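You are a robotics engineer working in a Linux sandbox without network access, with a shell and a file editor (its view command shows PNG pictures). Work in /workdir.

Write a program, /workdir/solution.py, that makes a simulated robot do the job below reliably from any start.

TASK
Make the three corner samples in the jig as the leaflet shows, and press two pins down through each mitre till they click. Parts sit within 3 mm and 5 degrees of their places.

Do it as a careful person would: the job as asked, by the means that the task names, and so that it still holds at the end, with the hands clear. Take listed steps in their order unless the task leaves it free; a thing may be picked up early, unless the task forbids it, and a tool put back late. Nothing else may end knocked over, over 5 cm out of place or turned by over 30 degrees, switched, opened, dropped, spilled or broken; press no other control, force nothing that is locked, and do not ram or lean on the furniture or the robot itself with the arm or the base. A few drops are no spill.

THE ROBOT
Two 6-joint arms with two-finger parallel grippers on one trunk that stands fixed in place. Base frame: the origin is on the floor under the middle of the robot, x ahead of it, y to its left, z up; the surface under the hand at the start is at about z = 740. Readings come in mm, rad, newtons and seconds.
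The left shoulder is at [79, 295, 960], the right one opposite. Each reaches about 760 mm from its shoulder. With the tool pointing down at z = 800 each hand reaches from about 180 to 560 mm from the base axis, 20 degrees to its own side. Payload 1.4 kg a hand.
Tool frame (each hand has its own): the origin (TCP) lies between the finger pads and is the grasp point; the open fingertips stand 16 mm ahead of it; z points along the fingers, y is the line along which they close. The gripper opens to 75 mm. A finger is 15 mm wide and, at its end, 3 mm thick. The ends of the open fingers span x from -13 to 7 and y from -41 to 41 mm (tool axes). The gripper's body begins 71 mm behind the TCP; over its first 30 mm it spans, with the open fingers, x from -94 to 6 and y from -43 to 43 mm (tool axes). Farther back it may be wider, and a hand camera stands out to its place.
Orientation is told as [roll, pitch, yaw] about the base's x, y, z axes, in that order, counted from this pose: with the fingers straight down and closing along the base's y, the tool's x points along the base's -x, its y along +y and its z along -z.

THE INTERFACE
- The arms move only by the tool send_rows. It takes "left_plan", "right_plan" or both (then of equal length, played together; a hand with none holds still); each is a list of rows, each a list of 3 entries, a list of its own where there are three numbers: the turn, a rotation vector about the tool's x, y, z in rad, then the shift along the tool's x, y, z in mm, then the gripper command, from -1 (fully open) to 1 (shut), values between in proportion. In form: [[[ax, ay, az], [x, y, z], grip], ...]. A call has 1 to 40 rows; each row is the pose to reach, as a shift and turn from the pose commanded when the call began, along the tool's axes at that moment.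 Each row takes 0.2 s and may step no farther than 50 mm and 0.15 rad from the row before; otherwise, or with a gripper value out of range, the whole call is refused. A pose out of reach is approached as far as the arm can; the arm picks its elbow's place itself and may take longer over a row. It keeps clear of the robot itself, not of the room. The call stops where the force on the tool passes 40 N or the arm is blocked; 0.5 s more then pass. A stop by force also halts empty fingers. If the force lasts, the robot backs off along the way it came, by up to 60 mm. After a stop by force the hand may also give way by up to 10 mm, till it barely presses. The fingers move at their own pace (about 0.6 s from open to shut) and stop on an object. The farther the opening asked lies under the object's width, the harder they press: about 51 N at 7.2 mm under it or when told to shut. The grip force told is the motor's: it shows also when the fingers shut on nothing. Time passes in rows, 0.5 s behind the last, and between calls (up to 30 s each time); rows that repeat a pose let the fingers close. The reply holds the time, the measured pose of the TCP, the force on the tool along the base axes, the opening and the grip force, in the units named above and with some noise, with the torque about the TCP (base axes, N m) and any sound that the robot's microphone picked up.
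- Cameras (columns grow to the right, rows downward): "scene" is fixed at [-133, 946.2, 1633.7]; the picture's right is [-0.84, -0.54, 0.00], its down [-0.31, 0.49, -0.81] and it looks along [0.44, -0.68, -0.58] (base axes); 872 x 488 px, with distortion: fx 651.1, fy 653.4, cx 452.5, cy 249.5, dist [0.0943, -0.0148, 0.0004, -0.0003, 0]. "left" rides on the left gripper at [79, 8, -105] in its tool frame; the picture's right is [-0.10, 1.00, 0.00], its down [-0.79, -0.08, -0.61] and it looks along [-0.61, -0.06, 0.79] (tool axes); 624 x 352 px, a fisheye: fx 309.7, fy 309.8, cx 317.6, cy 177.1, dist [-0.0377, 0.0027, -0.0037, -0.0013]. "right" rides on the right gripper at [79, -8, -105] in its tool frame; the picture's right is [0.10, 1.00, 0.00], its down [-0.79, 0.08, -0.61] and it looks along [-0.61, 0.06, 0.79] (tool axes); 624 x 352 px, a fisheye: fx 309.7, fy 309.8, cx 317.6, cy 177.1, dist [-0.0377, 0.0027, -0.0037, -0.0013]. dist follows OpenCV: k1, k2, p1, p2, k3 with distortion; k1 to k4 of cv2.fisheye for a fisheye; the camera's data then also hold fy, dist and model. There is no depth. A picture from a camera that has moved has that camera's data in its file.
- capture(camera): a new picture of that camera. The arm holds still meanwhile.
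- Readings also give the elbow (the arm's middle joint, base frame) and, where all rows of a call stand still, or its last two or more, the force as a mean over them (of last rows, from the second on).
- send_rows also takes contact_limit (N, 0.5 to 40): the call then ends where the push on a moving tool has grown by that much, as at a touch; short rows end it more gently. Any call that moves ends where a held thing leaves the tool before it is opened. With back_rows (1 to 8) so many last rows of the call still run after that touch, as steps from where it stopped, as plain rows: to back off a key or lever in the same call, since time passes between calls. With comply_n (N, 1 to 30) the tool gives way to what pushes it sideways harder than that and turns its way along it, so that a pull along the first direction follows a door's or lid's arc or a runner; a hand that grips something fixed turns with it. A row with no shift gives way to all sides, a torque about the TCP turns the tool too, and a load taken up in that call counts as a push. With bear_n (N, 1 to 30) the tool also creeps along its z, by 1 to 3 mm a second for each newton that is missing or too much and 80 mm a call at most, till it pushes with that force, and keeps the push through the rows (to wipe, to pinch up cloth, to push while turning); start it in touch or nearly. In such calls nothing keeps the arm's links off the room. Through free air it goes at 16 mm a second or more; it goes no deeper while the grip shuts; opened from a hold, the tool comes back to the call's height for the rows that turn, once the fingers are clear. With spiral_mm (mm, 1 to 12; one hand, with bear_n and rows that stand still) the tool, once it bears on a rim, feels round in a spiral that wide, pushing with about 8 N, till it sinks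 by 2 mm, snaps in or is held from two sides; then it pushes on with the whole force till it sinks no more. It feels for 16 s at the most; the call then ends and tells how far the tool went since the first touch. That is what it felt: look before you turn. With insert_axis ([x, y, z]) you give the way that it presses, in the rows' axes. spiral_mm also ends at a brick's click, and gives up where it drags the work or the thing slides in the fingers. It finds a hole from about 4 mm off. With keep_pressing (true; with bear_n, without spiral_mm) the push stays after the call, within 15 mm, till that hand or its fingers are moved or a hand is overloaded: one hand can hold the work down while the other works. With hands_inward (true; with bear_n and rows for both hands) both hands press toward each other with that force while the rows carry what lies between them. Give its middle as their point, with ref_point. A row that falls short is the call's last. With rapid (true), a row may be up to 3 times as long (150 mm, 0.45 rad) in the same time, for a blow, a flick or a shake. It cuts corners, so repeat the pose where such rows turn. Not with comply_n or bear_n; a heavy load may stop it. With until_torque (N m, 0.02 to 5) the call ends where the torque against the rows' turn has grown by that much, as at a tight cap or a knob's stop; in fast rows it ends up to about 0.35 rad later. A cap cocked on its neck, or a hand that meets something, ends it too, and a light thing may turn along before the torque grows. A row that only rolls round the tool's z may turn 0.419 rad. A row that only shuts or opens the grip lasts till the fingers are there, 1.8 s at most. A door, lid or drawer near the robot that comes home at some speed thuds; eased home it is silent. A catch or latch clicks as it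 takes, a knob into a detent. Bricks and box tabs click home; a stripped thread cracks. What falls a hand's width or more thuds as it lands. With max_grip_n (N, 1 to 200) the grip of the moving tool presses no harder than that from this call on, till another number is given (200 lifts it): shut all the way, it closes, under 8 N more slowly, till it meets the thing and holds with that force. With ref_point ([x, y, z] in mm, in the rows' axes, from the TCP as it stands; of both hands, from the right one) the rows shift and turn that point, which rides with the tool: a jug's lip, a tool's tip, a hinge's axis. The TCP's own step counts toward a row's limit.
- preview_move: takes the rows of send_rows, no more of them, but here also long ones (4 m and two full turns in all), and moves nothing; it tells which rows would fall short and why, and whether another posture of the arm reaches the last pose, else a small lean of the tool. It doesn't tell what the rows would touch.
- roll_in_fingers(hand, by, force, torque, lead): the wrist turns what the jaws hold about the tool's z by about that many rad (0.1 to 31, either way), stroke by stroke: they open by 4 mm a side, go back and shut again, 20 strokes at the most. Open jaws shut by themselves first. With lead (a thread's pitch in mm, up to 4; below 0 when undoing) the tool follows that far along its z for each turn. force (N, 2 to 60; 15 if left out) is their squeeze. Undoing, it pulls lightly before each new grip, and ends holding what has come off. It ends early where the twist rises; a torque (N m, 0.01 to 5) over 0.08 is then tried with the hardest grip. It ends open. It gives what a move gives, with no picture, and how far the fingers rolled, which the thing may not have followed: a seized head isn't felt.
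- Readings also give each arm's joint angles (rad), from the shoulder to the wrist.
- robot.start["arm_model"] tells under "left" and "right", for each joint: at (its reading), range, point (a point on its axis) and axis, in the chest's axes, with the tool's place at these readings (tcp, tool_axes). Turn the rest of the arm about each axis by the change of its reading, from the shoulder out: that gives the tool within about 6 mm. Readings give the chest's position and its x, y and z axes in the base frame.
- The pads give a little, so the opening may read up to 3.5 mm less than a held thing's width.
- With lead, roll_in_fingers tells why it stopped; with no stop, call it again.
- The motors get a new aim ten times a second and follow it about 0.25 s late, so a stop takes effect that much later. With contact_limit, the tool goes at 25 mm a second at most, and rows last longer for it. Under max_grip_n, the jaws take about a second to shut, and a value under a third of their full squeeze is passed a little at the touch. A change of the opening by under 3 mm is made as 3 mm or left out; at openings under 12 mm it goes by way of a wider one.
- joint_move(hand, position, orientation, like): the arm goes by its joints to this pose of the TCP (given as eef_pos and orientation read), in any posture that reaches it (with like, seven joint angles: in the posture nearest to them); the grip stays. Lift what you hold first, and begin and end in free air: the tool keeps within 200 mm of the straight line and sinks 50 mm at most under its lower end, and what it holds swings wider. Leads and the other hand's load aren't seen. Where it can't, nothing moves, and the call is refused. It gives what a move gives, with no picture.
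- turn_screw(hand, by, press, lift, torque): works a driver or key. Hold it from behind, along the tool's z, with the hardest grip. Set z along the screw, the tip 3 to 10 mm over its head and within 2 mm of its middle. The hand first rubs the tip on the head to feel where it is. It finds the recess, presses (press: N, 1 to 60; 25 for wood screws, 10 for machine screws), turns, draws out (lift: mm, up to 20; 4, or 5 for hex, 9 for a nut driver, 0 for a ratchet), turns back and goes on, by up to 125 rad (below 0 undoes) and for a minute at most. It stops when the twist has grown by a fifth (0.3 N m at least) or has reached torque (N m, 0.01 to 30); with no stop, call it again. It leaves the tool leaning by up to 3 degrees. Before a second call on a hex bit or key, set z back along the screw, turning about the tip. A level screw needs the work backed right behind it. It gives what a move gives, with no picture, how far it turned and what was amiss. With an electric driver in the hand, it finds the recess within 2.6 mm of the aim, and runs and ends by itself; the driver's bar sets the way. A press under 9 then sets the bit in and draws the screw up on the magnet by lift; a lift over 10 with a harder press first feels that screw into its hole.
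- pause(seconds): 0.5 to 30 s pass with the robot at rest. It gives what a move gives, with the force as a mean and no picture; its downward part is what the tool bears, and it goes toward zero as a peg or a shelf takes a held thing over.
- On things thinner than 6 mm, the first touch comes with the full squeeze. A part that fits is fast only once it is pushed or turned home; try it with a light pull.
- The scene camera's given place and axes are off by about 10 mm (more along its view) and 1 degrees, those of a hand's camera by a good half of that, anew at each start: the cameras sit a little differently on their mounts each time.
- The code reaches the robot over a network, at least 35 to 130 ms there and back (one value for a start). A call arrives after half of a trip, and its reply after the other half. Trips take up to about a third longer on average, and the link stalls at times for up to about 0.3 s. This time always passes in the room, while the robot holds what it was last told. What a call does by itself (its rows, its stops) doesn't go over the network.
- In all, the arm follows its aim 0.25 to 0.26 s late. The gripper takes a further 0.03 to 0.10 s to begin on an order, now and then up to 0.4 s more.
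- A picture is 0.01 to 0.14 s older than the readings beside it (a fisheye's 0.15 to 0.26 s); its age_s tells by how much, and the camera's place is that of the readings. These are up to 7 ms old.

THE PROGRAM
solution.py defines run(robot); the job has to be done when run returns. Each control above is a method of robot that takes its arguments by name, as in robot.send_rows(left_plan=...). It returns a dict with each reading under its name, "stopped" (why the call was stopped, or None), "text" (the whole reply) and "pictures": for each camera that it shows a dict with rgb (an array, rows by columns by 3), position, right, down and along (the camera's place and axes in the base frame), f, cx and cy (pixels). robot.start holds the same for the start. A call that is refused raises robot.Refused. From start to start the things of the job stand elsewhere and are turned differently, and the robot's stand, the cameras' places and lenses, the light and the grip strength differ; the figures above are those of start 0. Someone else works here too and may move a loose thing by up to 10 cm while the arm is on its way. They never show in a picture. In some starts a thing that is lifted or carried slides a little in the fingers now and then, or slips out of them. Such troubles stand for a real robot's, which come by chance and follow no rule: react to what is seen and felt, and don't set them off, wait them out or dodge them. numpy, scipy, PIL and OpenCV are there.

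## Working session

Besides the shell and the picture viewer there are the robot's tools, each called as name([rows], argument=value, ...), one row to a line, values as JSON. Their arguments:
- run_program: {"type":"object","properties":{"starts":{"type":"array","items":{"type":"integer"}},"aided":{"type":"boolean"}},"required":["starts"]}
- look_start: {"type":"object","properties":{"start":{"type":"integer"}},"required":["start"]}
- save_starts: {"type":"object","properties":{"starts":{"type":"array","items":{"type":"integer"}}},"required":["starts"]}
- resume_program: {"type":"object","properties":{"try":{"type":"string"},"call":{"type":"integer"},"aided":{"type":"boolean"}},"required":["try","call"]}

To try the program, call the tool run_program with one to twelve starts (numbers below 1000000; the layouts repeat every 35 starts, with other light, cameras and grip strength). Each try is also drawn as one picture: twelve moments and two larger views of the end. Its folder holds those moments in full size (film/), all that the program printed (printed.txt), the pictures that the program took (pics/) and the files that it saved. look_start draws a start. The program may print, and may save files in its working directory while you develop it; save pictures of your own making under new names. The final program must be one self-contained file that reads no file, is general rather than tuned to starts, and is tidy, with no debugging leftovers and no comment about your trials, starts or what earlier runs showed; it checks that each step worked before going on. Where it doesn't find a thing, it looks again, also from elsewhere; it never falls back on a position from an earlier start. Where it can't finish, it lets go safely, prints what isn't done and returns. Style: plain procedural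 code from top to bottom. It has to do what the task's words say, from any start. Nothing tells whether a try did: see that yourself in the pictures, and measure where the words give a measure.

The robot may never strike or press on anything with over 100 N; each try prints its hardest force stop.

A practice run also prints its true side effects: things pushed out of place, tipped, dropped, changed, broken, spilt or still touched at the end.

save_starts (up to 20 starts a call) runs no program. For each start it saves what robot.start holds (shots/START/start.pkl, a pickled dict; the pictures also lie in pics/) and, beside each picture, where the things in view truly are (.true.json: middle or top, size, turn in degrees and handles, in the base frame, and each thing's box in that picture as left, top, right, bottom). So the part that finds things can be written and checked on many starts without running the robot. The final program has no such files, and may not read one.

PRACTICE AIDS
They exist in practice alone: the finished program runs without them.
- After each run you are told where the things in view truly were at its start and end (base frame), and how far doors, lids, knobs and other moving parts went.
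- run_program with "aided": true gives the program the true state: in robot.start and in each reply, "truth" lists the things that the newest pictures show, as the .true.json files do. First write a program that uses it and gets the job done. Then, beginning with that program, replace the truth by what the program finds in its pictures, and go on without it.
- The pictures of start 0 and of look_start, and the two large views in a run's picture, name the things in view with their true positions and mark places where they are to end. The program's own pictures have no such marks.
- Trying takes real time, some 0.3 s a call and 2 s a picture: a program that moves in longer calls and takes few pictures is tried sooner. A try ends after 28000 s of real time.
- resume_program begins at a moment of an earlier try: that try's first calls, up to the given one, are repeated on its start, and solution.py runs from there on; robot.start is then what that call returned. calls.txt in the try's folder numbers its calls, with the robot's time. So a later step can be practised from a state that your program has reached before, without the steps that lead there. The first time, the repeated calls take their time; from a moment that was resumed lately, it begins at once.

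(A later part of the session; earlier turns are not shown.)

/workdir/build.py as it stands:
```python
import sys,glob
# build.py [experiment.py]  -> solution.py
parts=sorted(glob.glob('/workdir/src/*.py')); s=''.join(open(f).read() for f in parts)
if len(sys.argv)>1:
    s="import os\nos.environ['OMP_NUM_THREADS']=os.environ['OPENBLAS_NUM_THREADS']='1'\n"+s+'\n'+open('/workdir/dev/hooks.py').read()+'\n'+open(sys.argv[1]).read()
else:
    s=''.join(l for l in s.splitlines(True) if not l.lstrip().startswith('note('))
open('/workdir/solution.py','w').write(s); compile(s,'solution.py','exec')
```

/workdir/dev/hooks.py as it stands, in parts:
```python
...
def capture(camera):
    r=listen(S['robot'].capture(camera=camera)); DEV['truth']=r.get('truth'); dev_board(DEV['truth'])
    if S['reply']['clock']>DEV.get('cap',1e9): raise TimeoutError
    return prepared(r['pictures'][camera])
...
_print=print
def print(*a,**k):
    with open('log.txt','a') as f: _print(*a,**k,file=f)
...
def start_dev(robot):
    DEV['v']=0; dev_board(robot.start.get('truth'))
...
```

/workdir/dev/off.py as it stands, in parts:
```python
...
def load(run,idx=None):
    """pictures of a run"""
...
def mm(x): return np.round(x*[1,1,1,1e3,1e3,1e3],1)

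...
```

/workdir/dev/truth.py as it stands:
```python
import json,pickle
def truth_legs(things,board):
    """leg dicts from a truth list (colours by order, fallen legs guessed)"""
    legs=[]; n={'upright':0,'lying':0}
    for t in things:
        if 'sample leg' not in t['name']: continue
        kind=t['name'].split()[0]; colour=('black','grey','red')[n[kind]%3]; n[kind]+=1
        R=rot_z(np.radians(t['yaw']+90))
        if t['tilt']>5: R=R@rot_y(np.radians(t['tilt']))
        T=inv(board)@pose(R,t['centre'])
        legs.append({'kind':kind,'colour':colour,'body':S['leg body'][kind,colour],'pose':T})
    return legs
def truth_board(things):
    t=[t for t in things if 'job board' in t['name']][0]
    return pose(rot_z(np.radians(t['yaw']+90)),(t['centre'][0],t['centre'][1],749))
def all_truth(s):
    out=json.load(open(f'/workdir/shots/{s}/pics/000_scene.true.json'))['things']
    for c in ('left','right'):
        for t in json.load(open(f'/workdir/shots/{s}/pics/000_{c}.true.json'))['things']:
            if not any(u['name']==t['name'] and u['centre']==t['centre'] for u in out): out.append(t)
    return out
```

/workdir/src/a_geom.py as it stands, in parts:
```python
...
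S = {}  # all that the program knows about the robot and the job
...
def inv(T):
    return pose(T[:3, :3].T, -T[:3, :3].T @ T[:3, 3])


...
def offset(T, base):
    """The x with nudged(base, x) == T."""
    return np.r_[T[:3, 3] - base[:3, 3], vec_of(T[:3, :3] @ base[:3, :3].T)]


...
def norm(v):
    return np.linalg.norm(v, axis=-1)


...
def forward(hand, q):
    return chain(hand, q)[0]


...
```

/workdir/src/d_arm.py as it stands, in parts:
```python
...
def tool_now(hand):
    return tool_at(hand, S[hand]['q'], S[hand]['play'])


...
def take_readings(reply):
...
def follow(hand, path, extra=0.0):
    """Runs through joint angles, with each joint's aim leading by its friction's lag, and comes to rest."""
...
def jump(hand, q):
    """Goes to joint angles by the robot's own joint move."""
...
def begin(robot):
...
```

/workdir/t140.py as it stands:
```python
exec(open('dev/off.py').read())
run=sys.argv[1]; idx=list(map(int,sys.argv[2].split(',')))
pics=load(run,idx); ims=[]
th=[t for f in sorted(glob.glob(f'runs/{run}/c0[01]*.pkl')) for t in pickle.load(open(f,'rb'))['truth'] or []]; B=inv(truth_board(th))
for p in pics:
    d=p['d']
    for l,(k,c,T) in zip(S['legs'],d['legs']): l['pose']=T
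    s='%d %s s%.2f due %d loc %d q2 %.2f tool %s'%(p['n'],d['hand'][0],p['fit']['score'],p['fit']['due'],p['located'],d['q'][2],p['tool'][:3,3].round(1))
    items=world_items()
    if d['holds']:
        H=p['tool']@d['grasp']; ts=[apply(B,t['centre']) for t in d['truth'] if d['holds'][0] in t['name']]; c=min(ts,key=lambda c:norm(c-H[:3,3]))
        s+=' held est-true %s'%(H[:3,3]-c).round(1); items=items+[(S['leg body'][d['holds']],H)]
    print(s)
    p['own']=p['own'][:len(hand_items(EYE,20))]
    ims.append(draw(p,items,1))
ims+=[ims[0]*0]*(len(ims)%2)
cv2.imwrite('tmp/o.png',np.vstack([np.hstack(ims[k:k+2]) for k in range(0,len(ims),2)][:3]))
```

```bash
cd /workdir; cat t139.py; cat > t145.py <<'E'
exec(open('dev/off.py').read())
run=sys.argv[1]; a,b=int(sys.argv[2]),int(sys.argv[3])
S.update(pickle.load(open(f'runs/{run}/S.pkl','rb')))
for n in range(a,b):
    d=pickle.load(open(f'runs/{run}/c{n:03d}.pkl','rb')); p=d['pic']; h=d['hand']
    e=offset(d['board']@p['tool'],forward(h,d['q']))
    told=offset(p['told']@inv(d['mount']),forward(h,d['q']))
    print(n,h[0],'s%.2f due%3d loc%d'%(p['fit']['score'],p['fit']['due'],p['located']),'q',d['q'].round(2),'tool',p['tool'][:3,3].round(0),'err',mm(e).round(0),d['holds'] and 'H')
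E
python t145.py 050_start473 74 96; python t145.py 050_start473 132 160
```

```text
import pickle,sys,numpy as np
np.set_printoptions(precision=3,suppress=True,linewidth=220)
run,a,b=sys.argv[1],int(sys.argv[2]),int(sys.argv[3])
for s in pickle.load(open(f'runs/{run}/sends.pkl','rb')):
    hand,who,n,aim0,q0,aim,q,pic,tag,force=s
    if a<=pic<=b: print(pic,hand[0],who[:7].ljust(7),'%2d'%n,'q',q,'q-aim',((q-aim)*1e3).round().astype(int),'dq',((q-q0)*1e3).round().astype(int),force.round(1))
74 l s0.61 due316 loc1 q [ 0.6   0.84  1.4   0.69  0.94 -1.11] tool [-123.  -48.   56.] err [-11.   6.   6. -52. -68.  23.] None
75 l s0.58 due257 loc1 q [ 0.64  0.9   1.41  0.58  0.95 -1.05] tool [-127.  -66.   30.] err [-10.   6.   6. -55. -66.  24.] None
76 l s0.62 due282 loc1 q [ 0.66  0.89  1.38  0.61  0.96 -1.03] tool [-128.  -75.   44.] err [-10.   6.   6. -55. -64.  25.] H
77 l s0.63 due368 loc1 q [-0.31  0.9   1.61  1.12  0.77  1.09] tool [-123.  250.   76.] err [ -18.   21.   -3.   17. -108.   38.] H
78 l s0.61 due401 loc1 q [-0.39  0.94  1.48  1.25  0.81  0.98] tool [-116.  286.   83.] err [ -20.   21.   -4.   26. -106.   39.] None
79 l s0.61 due740 loc1 q [0.12 0.46 1.76 0.85 1.61 0.12] tool [-130.  237.  105.] err [ -10.   10.    2.  -30. -102.   27.] None
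80 l s0.60 due636 loc1 q [0.12 0.53 1.79 0.75 1.61 0.12] tool [-124.  240.   75.] err [ -10.   11.    2.  -28. -101.   28.] None
81 l s0.62 due682 loc1 q [0.12 0.52 1.76 0.79 1.61 0.11] tool [-121.  240.   85.] err [ -10.   11.    2.  -28. -102.   28.] H
82 l s0.65 due398 loc1 q [ 0.15  0.52  1.77  0.93  1.42 -1.43] tool [-121.  243.   84.] err [-11.  10.   3. -28. -94.  32.] H
83 l s0.65 due435 loc1 q [ 0.12  0.49  1.72  1.01  1.4  -1.46] tool [-118.  254.  105.] err [-11.  11.   3. -24. -96.  32.] None
84 l s0.66 due425 loc1 q [-0.41  0.88  1.46  1.36  0.82  0.96] tool [-119.  294.  116.] err [ -20.   22.   -5.   29. -103.   40.] None
85 l s0.62 due395 loc1 q [-0.36  0.89  1.54  1.23  0.79  1.02] tool [-120.  270.   95.] err [ -19.   21.   -4.   25. -107.   36.] None
86 l s0.65 due436 loc1 q [-0.34  0.83  1.57  1.23  0.78  1.07] tool [-119.  260.  112.] err [ -19.   20.   -3.   22. -105.   36.] H
87 l s0.61 due453 loc1 q [ 0.59  1.    0.88  0.63  1.21 -1.  ] tool [ 19. -87. 137.] err [-15.  10.  12. -49. -63.  15.] H
88 l s0.63 due433 loc1 q [ 0.56  1.27  0.42  0.88  1.2  -1.02] tool [ 65. -94. 161.] err [   6.    1.   57. -108. -157.   18.] H
89 l s0.57 due448 loc1 q [ 0.59  1.01  0.89  0.62  1.21 -1.01] tool [ 23. -86. 132.] err [-13.  11.  13. -51. -65.  17.] H
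90 l s0.60 due437 loc1 q [ 0.57  1.17  0.61  0.82  1.17 -1.04] tool [ 31. -85. 122.] err [-11.   9.  18. -65. -80.  17.] H
91 l s0.58 due482 loc1 q [ 0.59  0.97  0.92  0.61  1.22 -1.  ] tool [ 17. -85. 141.] err [-17.  11.   8. -48. -58.  17.] H
92 l s0.56 due431 loc1 q [ 0.56  1.18  0.59  0.79  1.21 -1.05] tool [ 46. -80. 126.] err [-10.  10.  21. -71. -95.  21.] H
93 l s0.67 due428 loc1 q [ 0.59  0.96  0.91  0.61  1.23 -1.  ] tool [ 11. -79. 131.] err [-25.  17.  -8. -22. -21.  17.] H
94 l s0.61 due433 loc1 q [ 0.56  1.18  0.61  0.75  1.21 -1.05] tool [ 49. -79. 124.] err [-13.  13.  17. -57. -73.  20.] H
95 l s0.53 due457 loc1 q [ 0.54  1.03  0.84  0.75  1.2  -1.07] tool [ 26. -53. 124.] err [-15.  11.  10. -51. -71.  20.] None
132 r s0.53 due467 loc1 q [-0.22  0.64  1.61  0.85  1.59 -0.33] tool [-108. -412.   72.] err [ 3. 16.  0. 27. 32. 54.] None
133 r s0.56 due344 loc1 q [-0.21  0.71  1.64  0.76  1.59 -0.32] tool [-106. -411.   43.] err [ 3. 17.  1. 26. 32. 57.] None
134 r s0.56 due382 loc1 q [-0.21  0.69  1.62  0.79  1.6  -0.32] tool [-105. -412.   52.] err [ 4. 17.  0. 26. 31. 57.] H
135 r s0.56 due339 loc1 q [0.27 0.6  1.78 0.73 1.55 1.2 ] tool [-121. -178.   56.] err [ -3.  10.   2. -11.  44.  55.] H
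136 r s0.58 due405 loc1 q [0.27 0.56 1.75 0.79 1.56 1.2 ] tool [-120. -180.   73.] err [ -2.  11.   1. -12.  45.  54.] None
137 r s0.47 due451 loc1 q [0.03 0.85 1.35 1.12 1.3  0.94] tool [ -83. -228.   78.] err [ 0. 13.  3.  8. 22. 50.] None
138 r s0.52 due318 loc1 q [0.06 0.88 1.42 1.02 1.29 0.95] tool [ -91. -217.   49.] err [ 0. 13.  3.  6. 26. 51.] None
139 r s0.53 due414 loc1 q [0.06 0.85 1.42 1.04 1.29 0.96] tool [ -91. -214.   60.] err [ 0. 13.  2.  6. 27. 51.] H
140 r s0.60 due318 loc1 q [0.37 0.91 0.99 0.95 1.29 1.98] tool [ 21. -42. 137.] err [ -7.  12.  -6. -28.  28.  55.] H
141 r s0.63 due266 loc1 q [0.35 1.13 0.59 1.14 1.3  1.97] tool [ 53. -44. 133.] err [ -8.  12.  -7. -31.  30.  55.] H
142 r s0.61 due362 loc1 q [0.33 1.01 0.61 1.17 1.31 1.95] tool [ 53. -55. 185.] err [ -8.  13.  -7. -30.  30.  54.] None
143 r s0.58 due664 loc1 q [0.44 0.76 1.01 1.15 1.85 0.89] tool [ -33. -128.  168.] err [ -5.  11.  -2. -29.  46.  58.] None
144 r s0.58 due417 loc1 q [ 0.7   0.73  1.34  0.29  1.67 -1.  ] tool [ 20.  14. 151.] err [ -3.  12. -10. -52.  22.  60.] None
145 r s0.57 due356 loc1 q [ 0.69  0.83  1.25  0.28  1.68 -1.  ] tool [ 38.  18. 126.] err [ -2.  11. -10. -52.  24.  59.] None
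146 r s0.58 due333 loc1 q [ 0.69  0.86  1.14  0.37  1.67 -1.  ] tool [ 45.  26. 138.] err [ -2.  11. -12. -50.  27.  60.] H
147 r s0.52 due541 loc1 q [0.53 0.58 1.77 0.42 1.57 0.04] tool [ -98. -108.   62.] err [ -2.   6.  -3. -31.  29.  56.] H
148 r s0.52 due593 loc1 q [0.53 0.51 1.79 0.47 1.57 0.04] tool [-110. -112.   79.] err [ -2.   7.  -3. -30.  31.  56.] None
149 r s0.46 due571 loc1 q [ 0.53  0.05  2.62 -0.27  1.58  0.05] tool [-188. -158.   70.] err [ -2.   7.  -6. -42.  20.  57.] None
150 r s0.42 due458 loc1 q [ 0.53  0.22  2.58 -0.4   1.57  0.05] tool [-172. -146.   45.] err [ -2.   6.  -6. -43.  22.  56.] None
151 r s0.48 due533 loc1 q [ 0.53  0.19  2.51 -0.3   1.59  0.06] tool [-161. -145.   58.] err [ -1.   5.  -6. -43.  21.  54.] H
152 r s0.61 due450 loc1 q [ 0.41  0.89  0.95  0.83  1.   -1.04] tool [ 26. -46. 144.] err [ -3.  11.  -6. -14.  15.  51.] H
153 r s0.63 due348 loc1 q [ 0.39  1.1   0.61  0.98  0.99 -1.06] tool [ 52. -46. 130.] err [ -5.  11.  -8. -14.  21.  50.] H
154 r s0.61 due433 loc1 q [ 0.34  1.04  0.6   1.07  0.97 -1.13] tool [ 53. -74. 161.] err [-4. 12. -6. -9. 19. 49.] None
155 l s0.65 due452 loc1 q [0.15 1.03 0.78 1.24 0.88 1.7 ] tool [ 12.  68. 178.] err [-20.  19.   5. -21. -94.  28.] None
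156 r s0.57 due415 loc1 q [ 0.7   0.73  1.35  0.28  1.7  -1.  ] tool [ 20.  11. 149.] err [ -2.  12. -10. -53.  23.  60.] None
157 r s0.56 due355 loc1 q [ 0.69  0.84  1.25  0.27  1.69 -1.  ] tool [ 40.  22. 127.] err [ -2.  11. -10. -52.  24.  59.] None
158 r s0.57 due349 loc1 q [ 0.69  0.86  1.15  0.34  1.67 -1.  ] tool [ 46.  26. 138.] err [ -2.  11. -12. -50.  26.  58.] H
159 r s0.52 due536 loc1 q [0.53 0.57 1.78 0.4  1.57 0.04] tool [ -96. -107.   63.] err [ -2.   6.  -3. -31.  28.  56.] H
```

```bash
cd /workdir; python t139.py 050_start473 86 94; python t140.py 050_start473 87,88,89,90,92,93
```

```text
86 l follow  41 q [ 0.589  0.998  0.887  0.624  1.21  -0.998] q-aim [ -6 -13 -12  18  -6  -4] dq [  924   168  -684  -604   432 -2064] [ 0.3 -0.2  1.3]
87 l follow   5 q [ 0.56   1.272  0.415  0.876  1.199 -1.023] q-aim [  8  26 -30  39  15   9] dq [ -29  271 -465  242  -11  -25] [ 2.3 -2.   0. ]
88 l follow   4 q [ 0.56   1.123  0.723  0.639  1.198 -1.045] q-aim [  0 -35  29 -84  12   4] dq [   0 -149  307 -237    0  -22] [-1.9 -0.1  1.9]
88 l settle   1 q [ 0.56   1.202  0.576  0.741  1.199 -1.03 ] q-aim [  0 -10  -4 -30   1 -10] dq [   0   79 -147  103    1   15] [-1.8  1.2  0.5]
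88 l settle   1 q [ 0.56   1.212  0.55   0.743  1.195 -1.045] q-aim [  0 -19 -24 -67  11   4] dq [  0  10 -26   2  -4 -14] [ 4.4 -3.4  2. ]
88 l settle   1 q [ 0.56   1.232  0.511  0.764  1.195 -1.045] q-aim [  0 -14 -37 -69   0   0] dq [  0  20 -39  21   0   0] [ 2.9 -2.3  2.2]
88 l settle   1 q [ 0.56   1.139  0.646  0.656  1.196 -1.045] q-aim [   0  -27   -3 -108    1    0] dq [   0  -93  134 -108    1    0] [-1.5  1.7  1.1]
88 l settle   1 q [ 0.56   1.162  0.649  0.687  1.196 -1.037] q-aim [  0 -31   5 -47   0 -14] dq [ 0 23  3 31  0  8] [-1.3  0.3  0.9]
88 l settle   1 q [ 0.56   1.163  0.644  0.69   1.196 -1.035] q-aim [  0 -29  -3 -49   0 -10] dq [ 0  2 -5  3  0  2] [0.2 0.9 2. ]
88 l settle   1 q [ 0.56   1.192  0.6    0.734  1.197 -1.037] q-aim [  0  -6 -42 -13   1  -1] dq [  0  28 -44  44   1  -1] [-0.7 -0.3  1.8]
88 l settle   1 q [ 0.56   1.198  0.579  0.726  1.195 -1.041] q-aim [  0 -20 -19 -63  -2   7] dq [  0   7 -21  -8  -2  -4] [ 1.9 -1.6  2.7]
88 l follow   5 q [ 0.56   1.133  0.733  0.615  1.195 -1.039] q-aim [-10 -27  19 -77 -13  -7] dq [   0  -66  154 -112    0    1] [-0.6  0.7  2.9]
88 l shake   11 q [ 0.56   1.132  0.733  0.618  1.195 -1.04 ] q-aim [  2 -15 -20 -61  -8  -6] dq [ 0 -1  0  3  0  0] [-1.1 -0.7  2.1]
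88 l shake   11 q [ 0.56   1.136  0.721  0.627  1.195 -1.041] q-aim [ -1 -10 -32 -50  -3  -7] dq [  0   4 -12   9   0  -1] [0.3 0.9 1. ]
88 l ease     1 q [ 0.56   1.137  0.719  0.622  1.195 -1.039] q-aim [ 0  2  0 -5  0  2] dq [ 0  0 -2 -5  0  2] [ 1.  -0.2  0.2]
88 l follow   3 q [ 0.56   1.137  0.703  0.648  1.198 -1.044] q-aim [  0  33 -14 -13 -10   7] dq [  0   0 -15  26   2  -5] [ 1.1 -0.6 -0.4]
88 l follow   5 q [ 0.587  1.012  0.883  0.622  1.209 -1.006] q-aim [ -7  28   6  -7 -10  -9] dq [  27 -125  179  -26   12   38] [ 1.1 -0.3 -0.8]
89 l follow   4 q [ 0.568  1.17   0.606  0.819  1.172 -1.036] q-aim [ 15 -48 -11  25 -22  14] dq [ -19  159 -281  203  -37  -30] [-2.   1.1  9.8]
90 l follow   3 q [ 0.568  1.173  0.588  0.8    1.172 -1.037] q-aim [ 15 -44 -16  28 -48  16] dq [ -1   3 -18 -20   0  -1] [-4.1  1.2  6.6]
90 l settle   1 q [ 0.568  1.18   0.572  0.805  1.18  -1.022] q-aim [  0 -29 -14  40 -61   0] dq [  0   7 -16   6   8  15] [-5.6  2.6  6. ]
90 l settle   1 q [ 0.568  1.18   0.574  0.804  1.187 -1.022] q-aim [  0 -38   3  27 -59  17] dq [ 0  0  1 -2  7  0] [-4.4  2.1  5.3]
90 l settle   1 q [ 0.568  1.177  0.579  0.8    1.187 -1.022] q-aim [  0 -43   8  27 -62  19] dq [ 0 -2  6 -3  0  0] [-4.7  1.4  5.2]
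90 l settle   1 q [ 0.568  1.187  0.56   0.811  1.187 -1.026] q-aim [  0 -34 -17  46 -65  17] dq [  0  10 -19  11   0  -4] [-6.7  3.8  6. ]
90 l settle   1 q [ 0.568  1.189  0.552  0.816  1.191 -1.026] q-aim [  1 -35  -6  37 -63  15] dq [ 1  2 -8  5  4  0] [-3.6  1.   5.1]
90 l settle   1 q [ 0.568  1.212  0.51   0.842  1.19  -1.026] q-aim [ 17 -22 -40  61 -40  24] dq [  0  24 -42  26  -1   0] [-3.1 -0.9  4.5]
90 l settle   1 q [ 0.565  1.226  0.49   0.852  1.161 -1.042] q-aim [ 20 -30 -18   9 -29  15] dq [ -3  14 -20   9 -29 -16] [-2.9 -0.1  4.4]
90 l settle   1 q [ 0.565  1.26   0.433  0.901  1.174 -1.042] q-aim [  0  -3 -55  27 -57   0] dq [  0  34 -57  49  13   0] [-1.2  1.3  7.1]
90 l follow   4 q [ 0.565  1.142  0.614  0.721  1.174 -1.038] q-aim [ 11 -87  20 -29 -45  -3] dq [   0 -119  181 -180    0    5] [-9.8  4.5  7.1]
90 l shake   11 q [ 0.565  1.144  0.638  0.777  1.179 -1.033] q-aim [  8 -10   8  12 -18   2] dq [ 0  3 25 56  4  4] [-1.2 -1.   1.2]
90 l shake   11 q [ 0.565  1.148  0.628  0.79   1.181 -1.035] q-aim [  8  -6 -21  15 -24   1] dq [  0   4 -10  13   2  -2] [-2.7  2.6  2.5]
90 l ease     1 q [ 0.565  1.151  0.625  0.796  1.179 -1.036] q-aim [ 0  5 -1  5 -2 -1] dq [ 0  3 -3  5 -2 -1] [-3.4  1.4 -0.4]
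90 l follow   3 q [ 0.565  1.144  0.607  0.841  1.181 -1.043] q-aim [  0  17  17  -7 -11   5] dq [  0  -7 -18  45   2  -7] [ 3.6 -1.4 -0.6]
90 l follow   4 q [ 0.591  0.971  0.901  0.613  1.223 -1.003] q-aim [ -7 -15  37 -25  -8  -8] dq [  26 -173  294 -228   42   40] [ 0.1  0.3 -0.6]
91 l follow   5 q [ 0.563  1.181  0.592  0.791  1.212 -1.05 ] q-aim [  9 -21 -25  -8  11   7] dq [ -28  213 -328  182  -11  -47] [ 1.5 -0.4  3.9]
92 l follow   2 q [ 0.563  1.214  0.541  0.758  1.204 -1.042] q-aim [  0 -10 -27 -46   5  -8] dq [  0  33 -50 -33  -8   8] [ 1.6 -1.4  1.1]
92 l settle   1 q [ 0.562  1.218  0.53   0.749  1.204 -1.04 ] q-aim [ -1 -18  -9 -70 -15  -9] dq [ -1   5 -11  -9   0   2] [ 4.8 -3.   3.2]
92 l settle   1 q [ 0.562  1.203  0.566  0.73   1.204 -1.041] q-aim [   0  -40   38 -100    0    0] dq [  0 -16  36 -19   0   0] [-0.8  0.5  1.6]
92 l settle   1 q [ 0.562  1.219  0.523  0.779  1.204 -1.036] q-aim [  0  18 -42 -24   0  -8] dq [  0  16 -44  48   0   4] [-0.7  3.   1.9]
92 l settle   1 q [ 0.562  1.203  0.553  0.754  1.204 -1.042] q-aim [  0 -44  32 -83   0  10] dq [  0 -16  30 -24   0  -5] [-3.8  1.4  1.5]
92 l settle   1 q [ 0.562  1.193  0.572  0.743  1.205 -1.037] q-aim [  0 -41  21 -69   0  -7] dq [  0 -10  19 -11   0   4] [-1.4  1.1  1.3]
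92 l settle   1 q [ 0.562  1.191  0.579  0.739  1.205 -1.037] q-aim [  0 -35   9 -57   0   0] dq [ 0 -2  7 -4  0  0] [-2.8  2.9  2.3]
92 l settle   1 q [ 0.562  1.195  0.569  0.743  1.205 -1.037] q-aim [  0 -31  -9 -49   0 -11] dq [  0   4 -11   4   0   0] [0.  0.1 1.8]
92 l settle   1 q [ 0.562  1.206  0.554  0.745  1.205 -1.037] q-aim [  0 -16 -13 -60   0   0] dq [  0  11 -15   2   0   0] [ 1.9 -0.9  2.6]
92 l follow   4 q [ 0.562  1.221  0.541  0.734  1.205 -1.037] q-aim [  0 -14 -43 -48 -16   0] dq [  0  15 -12 -11   0   0] [ 3.7 -1.3  4.3]
92 l shake   11 q [ 0.562  1.19   0.586  0.696  1.205 -1.036] q-aim [   2  -46   25 -102   -8   -4] dq [  0 -31  45 -38   0   2] [ 1.7 -2.4  3. ]
92 l shake   11 q [ 0.562  1.194  0.59   0.711  1.206 -1.035] q-aim [  2 -11 -16 -48  -7  -5] dq [ 0  4  4 16  1  0] [ 4.2 -2.5  1.3]
92 l ease     1 q [ 0.562  1.198  0.585  0.702  1.206 -1.035] q-aim [ 0  7 -3 -9  0  0] dq [ 0  5 -5 -9  0  0] [ 3.4 -2.8  0.3]
92 l follow   3 q [ 0.562  1.208  0.519  0.763  1.209 -1.039] q-aim [  0  33 -29   7  -9   7] dq [  0  10 -66  61   4  -4] [ 2.9 -3.1 -0.6]
92 l follow   5 q [ 0.591  0.951  0.889  0.607  1.225 -1.002] q-aim [ -6 -39  36 -35  -7  -7] dq [  30 -257  370 -156   16   37] [-0.8  0.4 -0.6]
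93 l follow   5 q [ 0.56   1.176  0.609  0.751  1.214 -1.054] q-aim [  6 -38 -21 -57  -9   6] dq [ -32  212 -300  140  -12  -52] [ 3.5 -3.5  5.2]
94 l follow   2 q [ 0.56   1.178  0.61   0.723  1.214 -1.054] q-aim [-13 -54 -15 -82 -23   0] dq [  1   2   1 -28   0   0] [0.1 0.6 5.4]
94 l settle   1 q [ 0.56   1.184  0.599  0.712  1.21  -1.033] q-aim [  0   8  -9 -33 -19 -13] dq [  0   6 -11 -10  -4  20] [ 4.3 -3.9  1.2]
94 l settle   1 q [ 0.56   1.313  0.386  0.91   1.208 -1.035] q-aim [  0  29 -30  26  -1  -1] dq [   0  129 -213  198   -1   -1] [ 2.  -2.4 -1.1]
94 l settle   1 q [ 0.56   1.091  0.784  0.685  1.208 -1.056] q-aim [  0  -5  -7 -17  -1   8] dq [   0 -222  398 -225   -1  -21] [ 1.5 -1.9 -0.3]
94 l settle   1 q [ 0.56   1.25   0.44   0.94   1.187 -1.023] q-aim [  0   9 -35 102 -21   4] dq [   0  159 -344  255  -21   33] [-5.4  2.2  1.4]
94 l settle   1 q [ 0.56   1.307  0.407  0.982  1.187 -1.044] q-aim [  0  16 -31  86 -40  17] dq [  0  57 -33  42   0 -21] [-2.4  0.9  2.4]
94 l settle   1 q [ 0.56   1.075  0.85   0.668  1.215 -1.044] q-aim [  0  13   4  -7 -13   0] dq [   0 -232  443 -315   29    0] [ 1.9 -0.5 -0.2]
94 l settle   1 q [ 0.56   1.221  0.529  0.85   1.187 -1.032] q-aim [  0  13  -1  40 -11  -5] dq [   0  147 -321  182  -28   12] [-5.4  2.3 -1.2]
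94 l settle   1 q [ 0.561  1.224  0.524  0.843  1.197 -1.038] q-aim [  0   5  -3  28 -31  11] dq [ 0  3 -5 -7 11 -6] [ 1.8 -1.9 -0.2]
94 l follow   3 q [ 0.565  1.224  0.621  0.786  1.217 -1.05 ] q-aim [ -8 -21  35  12 -18   7] dq [  4   0  97 -57  19 -12] [-5.   2.6 -0.9]
94 l ease     1 q [ 0.565  1.212  0.642  0.781  1.217 -1.05 ] q-aim [  0 -10  23  -5   0   0] dq [  0 -12  21  -5   0   0] [-2.2  0.8 -0.5]
94 l set_gap  4 q [ 0.565  1.214  0.634  0.797  1.216 -1.049] q-aim [ 0 -9 14 11 -1  0] dq [ 0  1 -8 17 -1  1] [-1.8  1.  -0.2]
94 l follow   6 q [ 0.536  1.026  0.838  0.746  1.196 -1.066] q-aim [  8  20  20 -19  13   6] dq [ -29 -187  205  -52  -20  -17] [-0.2 -0.4 -0.5]
87 l s0.61 due 453 loc 1 q2 0.88 tool [ 19.3 -87.5 137.1] held est-true [1.3 0.8 0.3]
88 l s0.63 due 433 loc 1 q2 0.42 tool [ 65.3 -93.6 161.4] held est-true [1.4 0.4 2.6]
89 l s0.57 due 448 loc 1 q2 0.89 tool [ 22.8 -86.4 132. ] held est-true [1.8 0.9 0.3]
90 l s0.60 due 437 loc 1 q2 0.61 tool [ 31.4 -85.2 122.5] held est-true [ 0.5 -0.1 -0.7]
92 l s0.56 due 431 loc 1 q2 0.59 tool [ 45.8 -80.5 126.4] held est-true [-2.1  0.8  0.5]
93 l s0.67 due 428 loc 1 q2 0.91 tool [ 10.8 -79.5 131. ] held est-true [-0.2  1.  -2.2]
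```

```bash
cd /workdir; cat src/b_vision.py | sed -n 1,60p; python - <<'E'
import json,glob
f=sorted(glob.glob('/workdir/runs/050_start473/pics/*.json'))
for x in f[170:182]: 
    d=json.load(open(x)); print(x[-20:],{k:d[k] for k in d if k in('age_s','position')})
E
grep -n "capture" runs/050_start473/calls.txt | sed -n 84,90p; sed -n 1,12p runs/050_start473/calls.txt | cut -c1-200
```

```text
# ---------------------------------------------------------------- solids, as the cameras see them

COLOURS = {'blue': (115, 145, 178), 'green': (95, 135, 112), 'wood': (190, 150, 100), 'black': (55, 55, 57),
           'grey': (128, 130, 134), 'red': (110, 52, 58), 'cut': (135, 130, 120), 'hand': (62, 60, 60),
           'brown': (66, 52, 47), 'gold': (150, 125, 70), 'silver': (125, 130, 130),
           'grey patch': (170, 170, 175), 'red patch': (165, 55, 60), 'unknown': (120, 120, 120)}
MATERIAL = {name: k for k, name in enumerate(COLOURS)}
LOG_COLOUR = np.log(np.array(list(COLOURS.values()), float))


def box(x0, x1, y0, y1, z0, z1):
    return grid([x0, x1], [y0, y1], [z0, z1]).astype(float)


def prism(axis, a0, a1, profile):
    return np.array([np.insert(np.array(p, float), axis, a) for a in (a0, a1) for p in profile])


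def make_body(solids, step=5.0):
    """From convex solids (corners, material): their planes, and points along the edges that show."""
    planes, points, directions, materials = [], [], [], []
    for corners, material in solids:
        faces = []
        for face in ConvexHull(corners).equations:
            if not any(np.abs(face - known).max() < 1e-3 for known in faces):
                faces.append(face)
        faces = np.array(faces)
        planes.append(faces)
        on = np.abs(corners @ faces[:, :3].T + faces[:, 3]) < 2e-3
        for i, j in zip(*np.nonzero(np.tril(on.astype(int) @ on.T >= 2, -1))):
            along = corners[j] - corners[i]
            n = round(norm(along) / (step if norm(along) < 300 else 2 * step) + 0.3)
            points += [corners[i] + along * (k + 0.5) / n for k in range(n)]
            directions += [unit(along)] * n
            materials += [material] * n
    most = max(len(faces) for faces in planes)
    planes = np.array([faces[np.arange(most) % len(faces)] for faces in planes])
    points, directions = np.array(points), np.array(directions)
    a = unit(np.cross(directions, [0.31, 0.53, 0.79]))
    b = np.cross(directions, a)
    buried = sum((depths(planes, points + 0.04 * (a * np.cos(t) + b * np.sin(t))) < 0).any(1)
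                 for t in np.arange(36) * np.pi / 18)
    keep = (buried != 18) & (buried < 35) & (np.array(materials) != 'green')
    keep &= np.isin(np.arange(len(points)), np.unique(points.round(1), axis=0, return_index=True)[1])
    low, high = np.array([c.min(0) for c, _ in solids]), np.array([c.max(0) for c, _ in solids])
    return {'planes': planes, 'low': low, 'high': high, 'centre': (low + high) / 2, 'radius': norm(high - low) / 2,
            'material': np.array([[MATERIAL[m]] * most for _, m in solids]), 'points': points[keep],
            'directions': directions[keep], 'concave': buried[keep] > 18,
            'corners': np.array([c[np.arange(12) % len(c)] for c, _ in solids]),
            'frame': np.vstack([points[keep]] + [c for c, _ in solids])}


def depths(planes, points):
    """For each point and convex solid, how far the point lies outside the solid's farthest face."""
    flat = planes.reshape(-1, 4)
    return (points @ flat[:, :3].T + flat[:, 3]).reshape(len(points), *planes.shape[:2]).max(2)


/pics/197_right.json {'position': [405.8, 17.1, 894.8], 'age_s': 0.194}
/pics/201_right.json {'position': [416.9, -61.3, 940.1], 'age_s': 0.196}
/pics/203_right.json {'position': [457.3, -69.4, 931.5], 'age_s': 0.2}
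/pics/207_right.json {'position': [458.8, -70.6, 920.8], 'age_s': 0.201}
/pics/209_right.json {'position': [457.2, -70.7, 915.9], 'age_s': 0.195}
/pics/211_right.json {'position': [457.6, -70.4, 910.8], 'age_s': 0.218}
/pics/214_right.json {'position': [457.6, -70.3, 911.6], 'age_s': 0.203}
/pics/216_right.json {'position': [434.0, -69.0, 949.0], 'age_s': 0.197}
/pics/219_right.json {'position': [485.4, -69.3, 1045.1], 'age_s': 0.217}
3/pics/225_left.json {'position': [396.7, 138.5, 879.6], 'age_s': 0.183}
3/pics/227_left.json {'position': [409.5, 122.2, 856.7], 'age_s': 0.214}
3/pics/233_left.json {'position': [419.2, 118.2, 870.9], 'age_s': 0.214}
302:302 589.1 s capture
307:307 616.4 s capture
309:309 618.2 s capture
314:314 623.5 s capture
317:317 633.5 s capture
322:322 638.6 s capture
324:324 640.5 s capture
1 4.2 s joint_move
2 5.7 s joint_move
3 9.1 s send_rows
4 9.9 s joint_move
5 10.0 s capture
6 14.0 s send_rows
7 14.8 s joint_move
8 14.9 s capture
9 18.6 s send_rows
10 19.4 s joint_move
11 19.5 s capture
12 25.6 s send_rows
```

```bash
cd /workdir; grep -n "def prepared" -A14 src/*.py | cut -d- -f3- ; cat > t146.py <<'E'
# replay the error model over a run: innovation of each located picture, and motion between the send's end and the capture
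exec(open('dev/off.py').read())
out=[]
for run in sys.argv[1:]:
    S.clear(); S.update(pickle.load(open(f'{run}/S.pkl','rb')))
    for f in sorted(glob.glob(f'{run}/c[0-9]*.pkl')):
        d=pickle.load(open(f,'rb')); p=d['pic']; h=d['hand']; n=int(f[-7:-4])
        if n<=2: S[h]['told mount']=inv(forward(h,d['q']))@p['told']
        moved=offset(p['told']@inv(S[h]['told mount']),forward(h,d['q']))
        out.append((run[5:],n,h,d['q'],p['located'],offset(d['board']@p['tool'],forward(h,d['q'])),moved,p['fit']['score'],p['fit']['due']))
pickle.dump(out,open('tmp/errs.pkl','wb'))
for o in out:
    if norm(o[6][:3])>3: print(o[0],o[1],o[2][0],'q2 %.2f'%o[3][2],'moved',mm(o[6]).round(0),'err',mm(o[5]).round(0))
print(len(out))
E
python t146.py runs/050_start473 runs/050_start486 runs/050_start484 | head -60
```

```text
src/b_vision.py:86:def prepared(picture):
    axes = np.array([picture['right'], picture['down'], picture['along']]).T
    u, _, v = np.linalg.svd(axes)
    return dict(picture, soft=cv2.GaussianBlur(picture['rgb'].astype(np.float32), (0, 0), 0.7),
                told=pose(u @ v, picture['position']), up=axes[2])


def project(picture, P):
    k, r = picture['dist'], np.hypot(P[..., 0], P[..., 1]) + 1e-9
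    if picture['model'] == 'fisheye':
        t = np.minimum(np.arctan2(r, P[..., 2]), 1.45)
        scale = t * np.polyval([k[3], k[2], k[1], k[0], 1], t * t) / r
    else:
        z = np.maximum(P[..., 2], 0.7 * r)
        scale = np.polyval([k[4], k[1], k[0], 1], (r / z) ** 2) / z
050_start473 88 l q2 0.42 moved [-0.  2. -5.  5. 10.  2.] err [   6.    1.   57. -108. -157.   18.]
050_start473 92 l q2 0.59 moved [  8.  -2.   6. -21. -28.   2.] err [-10.  10.  21. -71. -95.  21.]
050_start473 93 l q2 0.91 moved [-2. -0. -3.  6.  8. -2.] err [-25.  17.  -8. -22. -21.  17.]
050_start473 94 l q2 0.61 moved [ 3. -1.  2. -8. -9. -1.] err [-13.  13.  17. -57. -73.  20.]
050_start473 129 l q2 0.66 moved [ 2.  1.  2. -2. -2.  2.] err [-13.  11.  20. -70. -84.  23.]
912
```

```bash
cd /workdir; python t139.py 050_start473 140 141;  python t139.py 050_start473 152 153; grep -n -A7 "lying red t 535" runs/050_start473/log.txt | cut -c1-150; sed 's/np.float64//g' runs/050_start473/log.txt | awk '/^lying grey t 1215/{p=1} p{print}' | grep -v -E "^ +(leg|odd|gap|slid|grasp) " | sed -E 's/ +/ /g; s/\[ /[/g' | cut -c1-130 | head -44
```

```text
140 r follow   5 q [0.348 1.126 0.586 1.141 1.301 1.967] q-aim [  8 -19  22 -14 -15   5] dq [ -19  217 -402  186   13  -18] [1.  0.4 1.2]
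141 r follow   2 q [0.352 1.12  0.576 1.127 1.311 1.971] q-aim [-9 17  2  6 -6 -8] dq [  4  -6 -10 -14  10   4] [-1.4 -0.4 -0.4]
141 r settle   1 q [0.352 1.12  0.613 1.115 1.309 1.971] q-aim [  0   2  16 -12  14   0] dq [  0   0  37 -12  -2   0] [3.2 1.7 0.3]
141 r settle   1 q [0.352 1.11  0.607 1.122 1.304 1.982] q-aim [ 0 21 -5  7 11 -8] dq [  0 -10  -7   7  -5  11] [ 1.2 -0.1 -0.5]
141 r settle   1 q [0.352 1.11  0.625 1.114 1.304 1.987] q-aim [ 0  2 20 -8  0 -6] dq [ 0  0 18 -8  0  5] [ 3.9  0.5 -0.2]
141 r settle   1 q [0.352 1.11  0.606 1.12  1.304 1.98 ] q-aim [0 2 3 6 0 7] dq [  0   0 -19   6   0  -7] [ 1.3  0.7 -0.1]
141 r settle   1 q [0.352 1.117 0.614 1.12  1.304 1.98 ] q-aim [  0 -16  10   0   0   0] dq [0 7 8 0 0 0] [-2.9 -1.5 -0.1]
141 r settle   1 q [0.352 1.116 0.6   1.123 1.304 1.976] q-aim [0 1 9 4 0 9] dq [  0  -1 -14   4   0  -4] [0.2 0.3 0.3]
141 r follow   3 q [0.352 1.121 0.637 1.077 1.304 1.975] q-aim [ 0  7 -9  4  0 11] dq [  0   5  37 -46   0  -1] [3.2 0.5 2. ]
141 r ease     1 q [0.352 1.116 0.627 1.083 1.304 1.975] q-aim [ 0 -3 -8  6  0  0] dq [  0  -5 -10   6   0   0] [-3.4 -1.1 -0.6]
141 r set_gap  4 q [0.352 1.114 0.635 1.076 1.302 1.974] q-aim [ 0 -4  0 -1 -2  0] dq [ 0 -2  8 -7 -2  0] [-1.4 -0.5  0. ]
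141 r follow   3 q [0.352 1.105 0.652 1.065 1.306 1.974] q-aim [  0  24  -3  16 -11   0] dq [  0  -9  17 -11   4   0] [ 1.5  0.  -0.2]
141 r follow   6 q [0.352 1.083 0.655 1.053 1.313 1.97 ] q-aim [ 0 21 -9  8 -9  4] dq [  0 -22   2 -12   7  -5] [3.6 1.6 0.3]
141 r set_gap  4 q [0.352 1.083 0.656 1.052 1.313 1.969] q-aim [ 0 21 -7  7 -9  3] dq [ 0  0  1 -1  0  0] [1.4 0.4 0. ]
141 r follow   6 q [0.33  1.012 0.614 1.166 1.308 1.949] q-aim [ 8 19  0 -5 11 10] dq [-23 -72 -42 113  -5 -20] [2.6 1.7 0.1]
152 r follow   5 q [ 0.389  1.096  0.613  0.981  0.99  -1.064] q-aim [  9 -29  52 -35  13   9] dq [ -20  203 -338  155   -8  -24] [-4.6 -0.9  0. ]
153 r follow   2 q [ 0.386  1.126  0.56   0.999  0.99  -1.07 ] q-aim [  8 -18  13 -13  14   7] dq [ -3  30 -53  19   0  -6] [-4.4 -0.2 -0.6]
153 r settle   1 q [ 0.386  1.127  0.543  1.011  0.984 -1.07 ] q-aim [  0   3 -15  12  11   0] dq [  0   1 -17  12  -5   0] [-3.5 -0.9 -0.8]
153 r settle   1 q [ 0.386  1.139  0.556  1.     0.984 -1.072] q-aim [  0 -12  15 -11   0   9] dq [  0  12  13 -11   0  -3] [3.1 1.7 0.4]
153 r settle   1 q [ 0.386  1.13   0.534  1.011  0.984 -1.065] q-aim [  0  24 -20  12   0  -6] dq [  0  -9 -22  12   0   7] [2.9 1.3 0. ]
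153 r settle   1 q [ 0.386  1.128  0.555  1.008  0.991 -1.069] q-aim [ 0  0  4 -4 -9 10] dq [ 0 -2 21 -4  6 -4] [-2.  -0.3 -0.6]
153 r settle   1 q [ 0.386  1.132  0.564  0.988  0.985 -1.069] q-aim [ 0  5 11 -4 11  0] dq [  0   3   9 -20  -6   0] [ 5.   1.1 -0.5]
153 r settle   1 q [ 0.386  1.125  0.553  1.012  0.986 -1.07 ] q-aim [ 0 24 -9  5  1 -1] dq [  0  -7 -11  24   1  -1] [-3.4 -1.3 -0.1]
153 r settle   1 q [ 0.386  1.123  0.524  1.01   0.986 -1.07 ] q-aim [  0   0 -27  13   0   0] dq [  0  -2 -29  -3   0   0] [-4.2 -1.4  0.1]
153 r settle   1 q [ 0.386  1.153  0.518  1.034  0.987 -1.07 ] q-aim [ 0 -5 -5 -1  0  0] dq [ 0 30 -7 25  0  0] [3.1 1.5 0.2]
153 r follow   2 q [ 0.386  1.12   0.605  0.961  0.987 -1.07 ] q-aim [  0  28 -21  20   0   0] dq [  0 -33  87 -73   0   0] [3.8 0.9 0.6]
153 r ease     1 q [ 0.386  1.118  0.588  0.971  0.987 -1.07 ] q-aim [  0   0 -15  10   0   0] dq [  0  -2 -17  10   0   0] [-3.8 -1.7 -0.2]
153 r set_gap  4 q [ 0.386  1.121  0.592  0.968  0.987 -1.071] q-aim [  0   3 -11   7   0  -1] dq [ 0  3  4 -3  0 -1] [1.1 0.4 0.3]
153 r follow   4 q [ 0.389  1.078  0.654  0.929  1.002 -1.073] q-aim [-7 23 -8 17 -7  7] dq [  3 -43  62 -39  15  -2] [ 4.7  1.7 -1. ]
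153 r follow   5 q [ 0.389  1.109  0.563  0.987  0.994 -1.078] q-aim [  0  -1 -23  10   8   4] dq [  0  31 -91  57  -8  -5] [-3.  -1.1  0.4]
153 r set_gap  4 q [ 0.389  1.116  0.589  0.976  0.987 -1.079] q-aim [ 0  6  3 -1  1  3] dq [  0   7  26 -11  -7  -1] [1.6 0.8 1. ]
153 r follow   6 q [ 0.339  1.038  0.604  1.072  0.967 -1.134] q-aim [  7  23   9 -10   9   7] dq [-50 -78  14  96 -21 -55] [-0.1  0.6 -0.8]
82:lying red t 535 right n1 c6.2 w18 skew0.0 from [-139.  -77.   35.] [ 0.09  0.49 -0.87] to [  56. -140.  122.] [ 0.12  0.5  -0.86] seat1.7
83-  leg 69 0.02 96 [ -1.   -0.8  -0.    1.4  -0.9 -32.2]
84- found 1 73 missing []
85-lying red t 589 left n3 c39.2 w30 skew0.0 from [-128.  -76.   20.] [-0.14 -0.63 -0.77] to [-120.  251.   52.] [-0.   -0.77 -0.64] rest
86-  leg 74 0.42 151 [-0.6  0.  -0.4 -3.5 -6.5  3.4]
87-  leg 75 0.24 90 [-0.  -0.3  0.1  1.2  1.9 -4.3]
88-  gap 29.2 [ 2.9 -2.1  0.7 -5.6 -8.7  1.3]
89-  grasp 76 0.37 62 [ 0.8 -0.3 -0.7  2.3  2.2 -5.6]
lying grey t 1215 right n1 c7.7 w18 skew0.0 from [-162. -143. 34.] [0.56 0.32 -0.77] to [56. -47. 121.] [0.11 0.64 -0.76] seat1.7
 above [-1.7 -0.3 3. -8.2 17.8 -0.7]
 down tilt 8 lift 5.6 [0.32 0.83 -0.95] [3.8 0.9 0.6] | true [0 0 6] y0 t8 
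 lean | true [2 1 14] y0 t9 
 free 21.2 | true [0 2 7] y4 t20 
 tip [-11.12 -39.89 105.8 ] [-10.33 -40.49 111.7 ] | true [1 2 7] y5 t18 
 tip [-11.12 -39.89 105.8 ] [-8.35 -38.48 120.37] | true [0 -1 4] y0 t37 
 open | true [0 -1 4] y0 t39 
 sits 155 [0.1 0.22 0.2 0.59 0.11 0.14] [1 0 0 0 0 0] [-0.3 -0.3 -0.7 -2.2 -6.4 14.9] | true [0 -1 4] y0 t39 
lying grey t 1266 right n2 c12.9 w18 skew0.0 from [47. 26. 116.] [0.59 0.35 -0.73] to [-97. -107. 35.] [0.3 0.17 -0.94] rest
 slid? 0.56 0.54
 open | true [-181 -120 -82] y-60 t0 
 rests 160 0.75 85 [-1.2 -0.7 0.7 -4.8 -23.9 -2.2]
lying grey t 1304 right n1 c8.1 w18 skew0.0 from [-161. -144. 34.] [0.56 0.32 -0.77] to [56. -47. 121.] [0.11 0.64 -0.76] seat1.7
 above [-0. 1.3 2.2 0.9 4.5 0.6]
 down tilt 8 lift 5.6 [0.17 0.4 1.43] [3.7 1.7 0.2] | true [0 0 7] y0 t8 
 lean | true [1 1 13] y0 t8 
 free 21.2 | true [1 -1 0] y0 t0 
 tip [-11.99 -39.96 107.34] [-10.21 -40.04 109.95] | true [1 -1 0] y0 t0 
 tip [-11.99 -39.96 107.34] [-8.12 -39.66 117.97] | true [1 -1 0] y0 t0 
 open | true [1 -1 0] y0 t0 
 sits 167 [0.64 0.19 0.11 0.11 0.15 0.25] [1 0 0 0 0 0] [0.2 -0.4 -0.2 5.6 7.2 0.2] | true [1 -1 0] y0 t0 
lying black t 1356 right n2 c15.5 w18 skew0.0 from [135. -377. 32.] [0.4 -0.66 -0.64] to [-119. 182. 32.] [0.37 0.67 -0.64] rest
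 open | true [-178 57 -82] y151 t0 
 rests 172 0.36 57 [1.6 0.2 -0.2 -6.5 -2.3 4.7]
lying black t 1397 left n1 c10.6 w18 skew0.0 from [-122. 175. 34.] [0.31 0.56 -0.77] to [55. 132. 122.] [0.15 -0.64 -0.75] seat5.2
 slid? 0.38 0.44
 above [3.7 0.4 9.3 -5.4 -18.8 0.7]
 down tilt 11 lift 6.8 [7.56 -0.41 6.61] [-1.6 0.4 1.7] | true [0 2 6] y0 t12 
 down tilt 11 lift 6.8 [6.26 -1.21 6.19] [-2.5 1.3 3. ] | true [-1 2 6] y0 t12 
 down tilt 11 lift 6.8 [6.12 -0.74 5.44] [0.2 1.3 2.9] | true [-1 2 6] y0 t12 
 above [5.5 0.4 10.5 -8.2 -34.5 5.6]
 down tilt 11 lift 6.8 [8.04 -0.27 8.89] [-0.2 -0.3 1.4] | true [-2 3 6] y0 t12 
 down tilt 11 lift 6.8 [6.03 0.6 7.2 ] [2.2 0. 1. ] | true [-2 4 6] y0 t12 
 down tilt 11 lift 6.8 [5.35 0.03 6.1 ] [-1.7 0. 0.8] | true [-2 3 6] y0 t12 
 above [4.6 -0.4 10. -5.4 -32. 3.8]
 down tilt 11 lift 6.8 [8.1 -0.95 11.34] [0. -0.2 2.3] | true [-3 3 8] y0 t12 
 down tilt 11 lift 6.8 [7.57 0.66 10.25] [0.4 0.1 0.4] | true [-3 4 8] y1 t12 
 down tilt 11 lift 6.8 [8.2 0.34 11.17] [0. 0.5 0.7] | true [-3 4 8] y1 t12 
 slid? 0.35 0.36
 above [9.9 -1.3 17. -10.7 -43.4 -7.1]
 down tilt 11 lift 6.8 [7.22 -0.78 10.33] [0.3 0.7 1.3] | true [-2 2 6] y0 t12 
 down tilt 11 lift 6.8 [6.15 -0.57 10.03] [3.4 -0.3 2.1] | true [-2 2 6] y0 t12 
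 down tilt 11 lift 6.8 [7.31 -0.98 11.51] [0.7 0.4 2.4] | true [-2 2 6] y0 t12 
```

```bash
cd /workdir; cat > exp/e26.py <<'E'
def run(robot):
    start_dev(robot); begin(robot); hand='right'
    def raw(r): return np.delete(r[hand+'_joint angles'],2)
    for q2 in (0.45,0.6,0.8):
        q=np.array([0.0,0.95-0.5*(q2-0.6),q2,1.0,1.5,0.0])
        jump(hand,q+[0,-0.2,0.4,-0.2,0,0])
        for rows in (4,12):
            jump(hand,q+[0,-0.2,0.4,-0.2,0,0])
            follow(hand,list(np.linspace(S[hand]['q'],q,rows+1)[1:])); t0=S['reply']['clock']
            out=[(0,raw(S['reply']))]
            for k in range(14):
                r=robot.capture(camera=hand) if k<10 else robot.pause(seconds=0.55)
                out.append((r['clock']-t0,raw(r)))
            take_readings(r)
            print('q2',q2,'rows',rows,'z %.0f'%tool_now(hand)[2,3]); print('  t',np.array([o[0] for o in out]).round(1))
            for j in (1,2,3): print('  ',np.array([(o[1][j]-q[j])*1e3 for o in out]).round().astype(int))
    _print(open('log.txt').read())
E
python build.py exp/e26.py
```

```text
(no output)
```

run_program(starts=[473,484])

```text
start 473: the program crashed; ended at 6 s after 4 calls; force stops 0; side effects: none; picture: runs/051_start473/film.png
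truly, at the start (base frame, mm): upright sample leg middle [392.0, 378.0, 799.0], turned 80.0 degrees; lying sample leg middle [663.0, -357.0, 764.0], turned -60.0 degrees; upright sample leg middle [513.0, 27.0, 799.0], turned -128.0 degrees; lying sample leg middle [423.0, -393.0, 764.0], turned 9.0 degrees; upright sample leg middle [674.0, 108.0, 799.0], turned 63.0 degrees; lying sample leg middle [393.0, -44.0, 764.0], turned -100.0 degrees; corner sample job board middle [530.0, 18.0, 757.0], turned -90.0 degrees; pinning jig middle [590.0, 18.0, 798.0], turned -90.0 degrees
truly, at the end (base frame, mm): upright sample leg middle [392.0, 378.0, 799.0], turned 80.0 degrees; lying sample leg middle [663.0, -357.0, 764.0], turned -60.0 degrees; upright sample leg middle [513.0, 27.0, 799.0], turned -128.0 degrees; lying sample leg middle [423.0, -393.0, 764.0], turned 9.0 degrees; upright sample leg middle [674.0, 108.0, 799.0], turned 63.0 degrees; lying sample leg middle [393.0, -44.0, 764.0], turned -100.0 degrees; pinning jig middle [590.0, 18.0, 798.0], turned -90.0 degrees; leaflet middle [869.0, 0.0, 873.0], turned -89.0 degrees; corner sample job board middle [530.0, 18.0, 757.0], turned -90.0 degrees
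Traceback (most recent call last):
  File "solution.py", line 2784, in run
    out.append((r['clock']-t0,raw(r)))
                ~^^^^^^^^^
KeyError: 'clock'

start 484: the program crashed; ended at 6 s after 4 calls; force stops 0; side effects: none; picture: runs/051_start484/film.png
truly, at the start (base frame, mm): upright sample leg middle [667.0, 468.0, 799.0], turned 11.0 degrees; lying sample leg middle [530.0, -343.0, 764.0], turned 27.0 degrees; upright sample leg middle [469.0, 213.0, 799.0], turned -138.0 degrees; lying sample leg middle [682.0, -261.0, 764.0], turned -38.0 degrees; upright sample leg middle [396.0, 83.0, 799.0], turned -105.0 degrees; lying sample leg middle [468.0, -166.0, 764.0], turned 2.0 degrees; corner sample job board middle [530.0, 68.0, 757.0], turned -90.0 degrees; pinning jig middle [590.0, 68.0, 798.0], turned -90.0 degrees
truly, at the end (base frame, mm): upright sample leg middle [667.0, 468.0, 799.0], turned 11.0 degrees; lying sample leg middle [530.0, -343.0, 764.0], turned 27.0 degrees; upright sample leg middle [469.0, 213.0, 799.0], turned -138.0 degrees; lying sample leg middle [682.0, -261.0, 764.0], turned -38.0 degrees; upright sample leg middle [396.0, 83.0, 799.0], turned -105.0 degrees; lying sample leg middle [468.0, -166.0, 764.0], turned 2.0 degrees; pinning jig middle [590.0, 68.0, 798.0], turned -90.0 degrees; corner sample job board middle [530.0, 68.0, 757.0], turned -90.0 degrees
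Traceback (most recent call last):
  File "solution.py", line 2784, in run
    out.append((r['clock']-t0,raw(r)))
                ~^^^^^^^^^
KeyError: 'clock'
```

```bash
cd /workdir; cat > exp/e26.py <<'E'
def run(robot):
    start_dev(robot); begin(robot); hand='right'
    def raw(r): return np.delete(r[hand+'_joint angles'],2)
    for q2 in (0.45,0.6,0.8):
        q=np.array([0.0,0.95-0.5*(q2-0.6),q2,1.0,1.5,0.0])
        for rows in (4,12):
            jump(hand,q+[0,-0.2,0.4,-0.2,0,0])
            follow(hand,list(np.linspace(S[hand]['q'],q,rows+1)[1:])); t0=S['reply']['clock']
            out=[(0,raw(S['reply']))]; zs=[]
            for k in range(8):
                zs.append(robot.capture(camera=hand)['pictures'][hand]['position'][2])
            for k in range(6):
                r=robot.pause(seconds=0.55)
                out.append((r['clock']-t0,raw(r)))
            take_readings(r)
            print('q2',q2,'rows',rows,'cam z',(np.array(zs)-zs[-1]).round(1),'t',np.array([o[0] for o in out]).round(1))
            print('  ',*[np.array([(o[1][j]-q[j])*1e3 for o in out]).round().astype(int) for j in (1,2,3)])
    _print(open('log.txt').read())
E
python build.py exp/e26.py
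```

```text
(no output)
```

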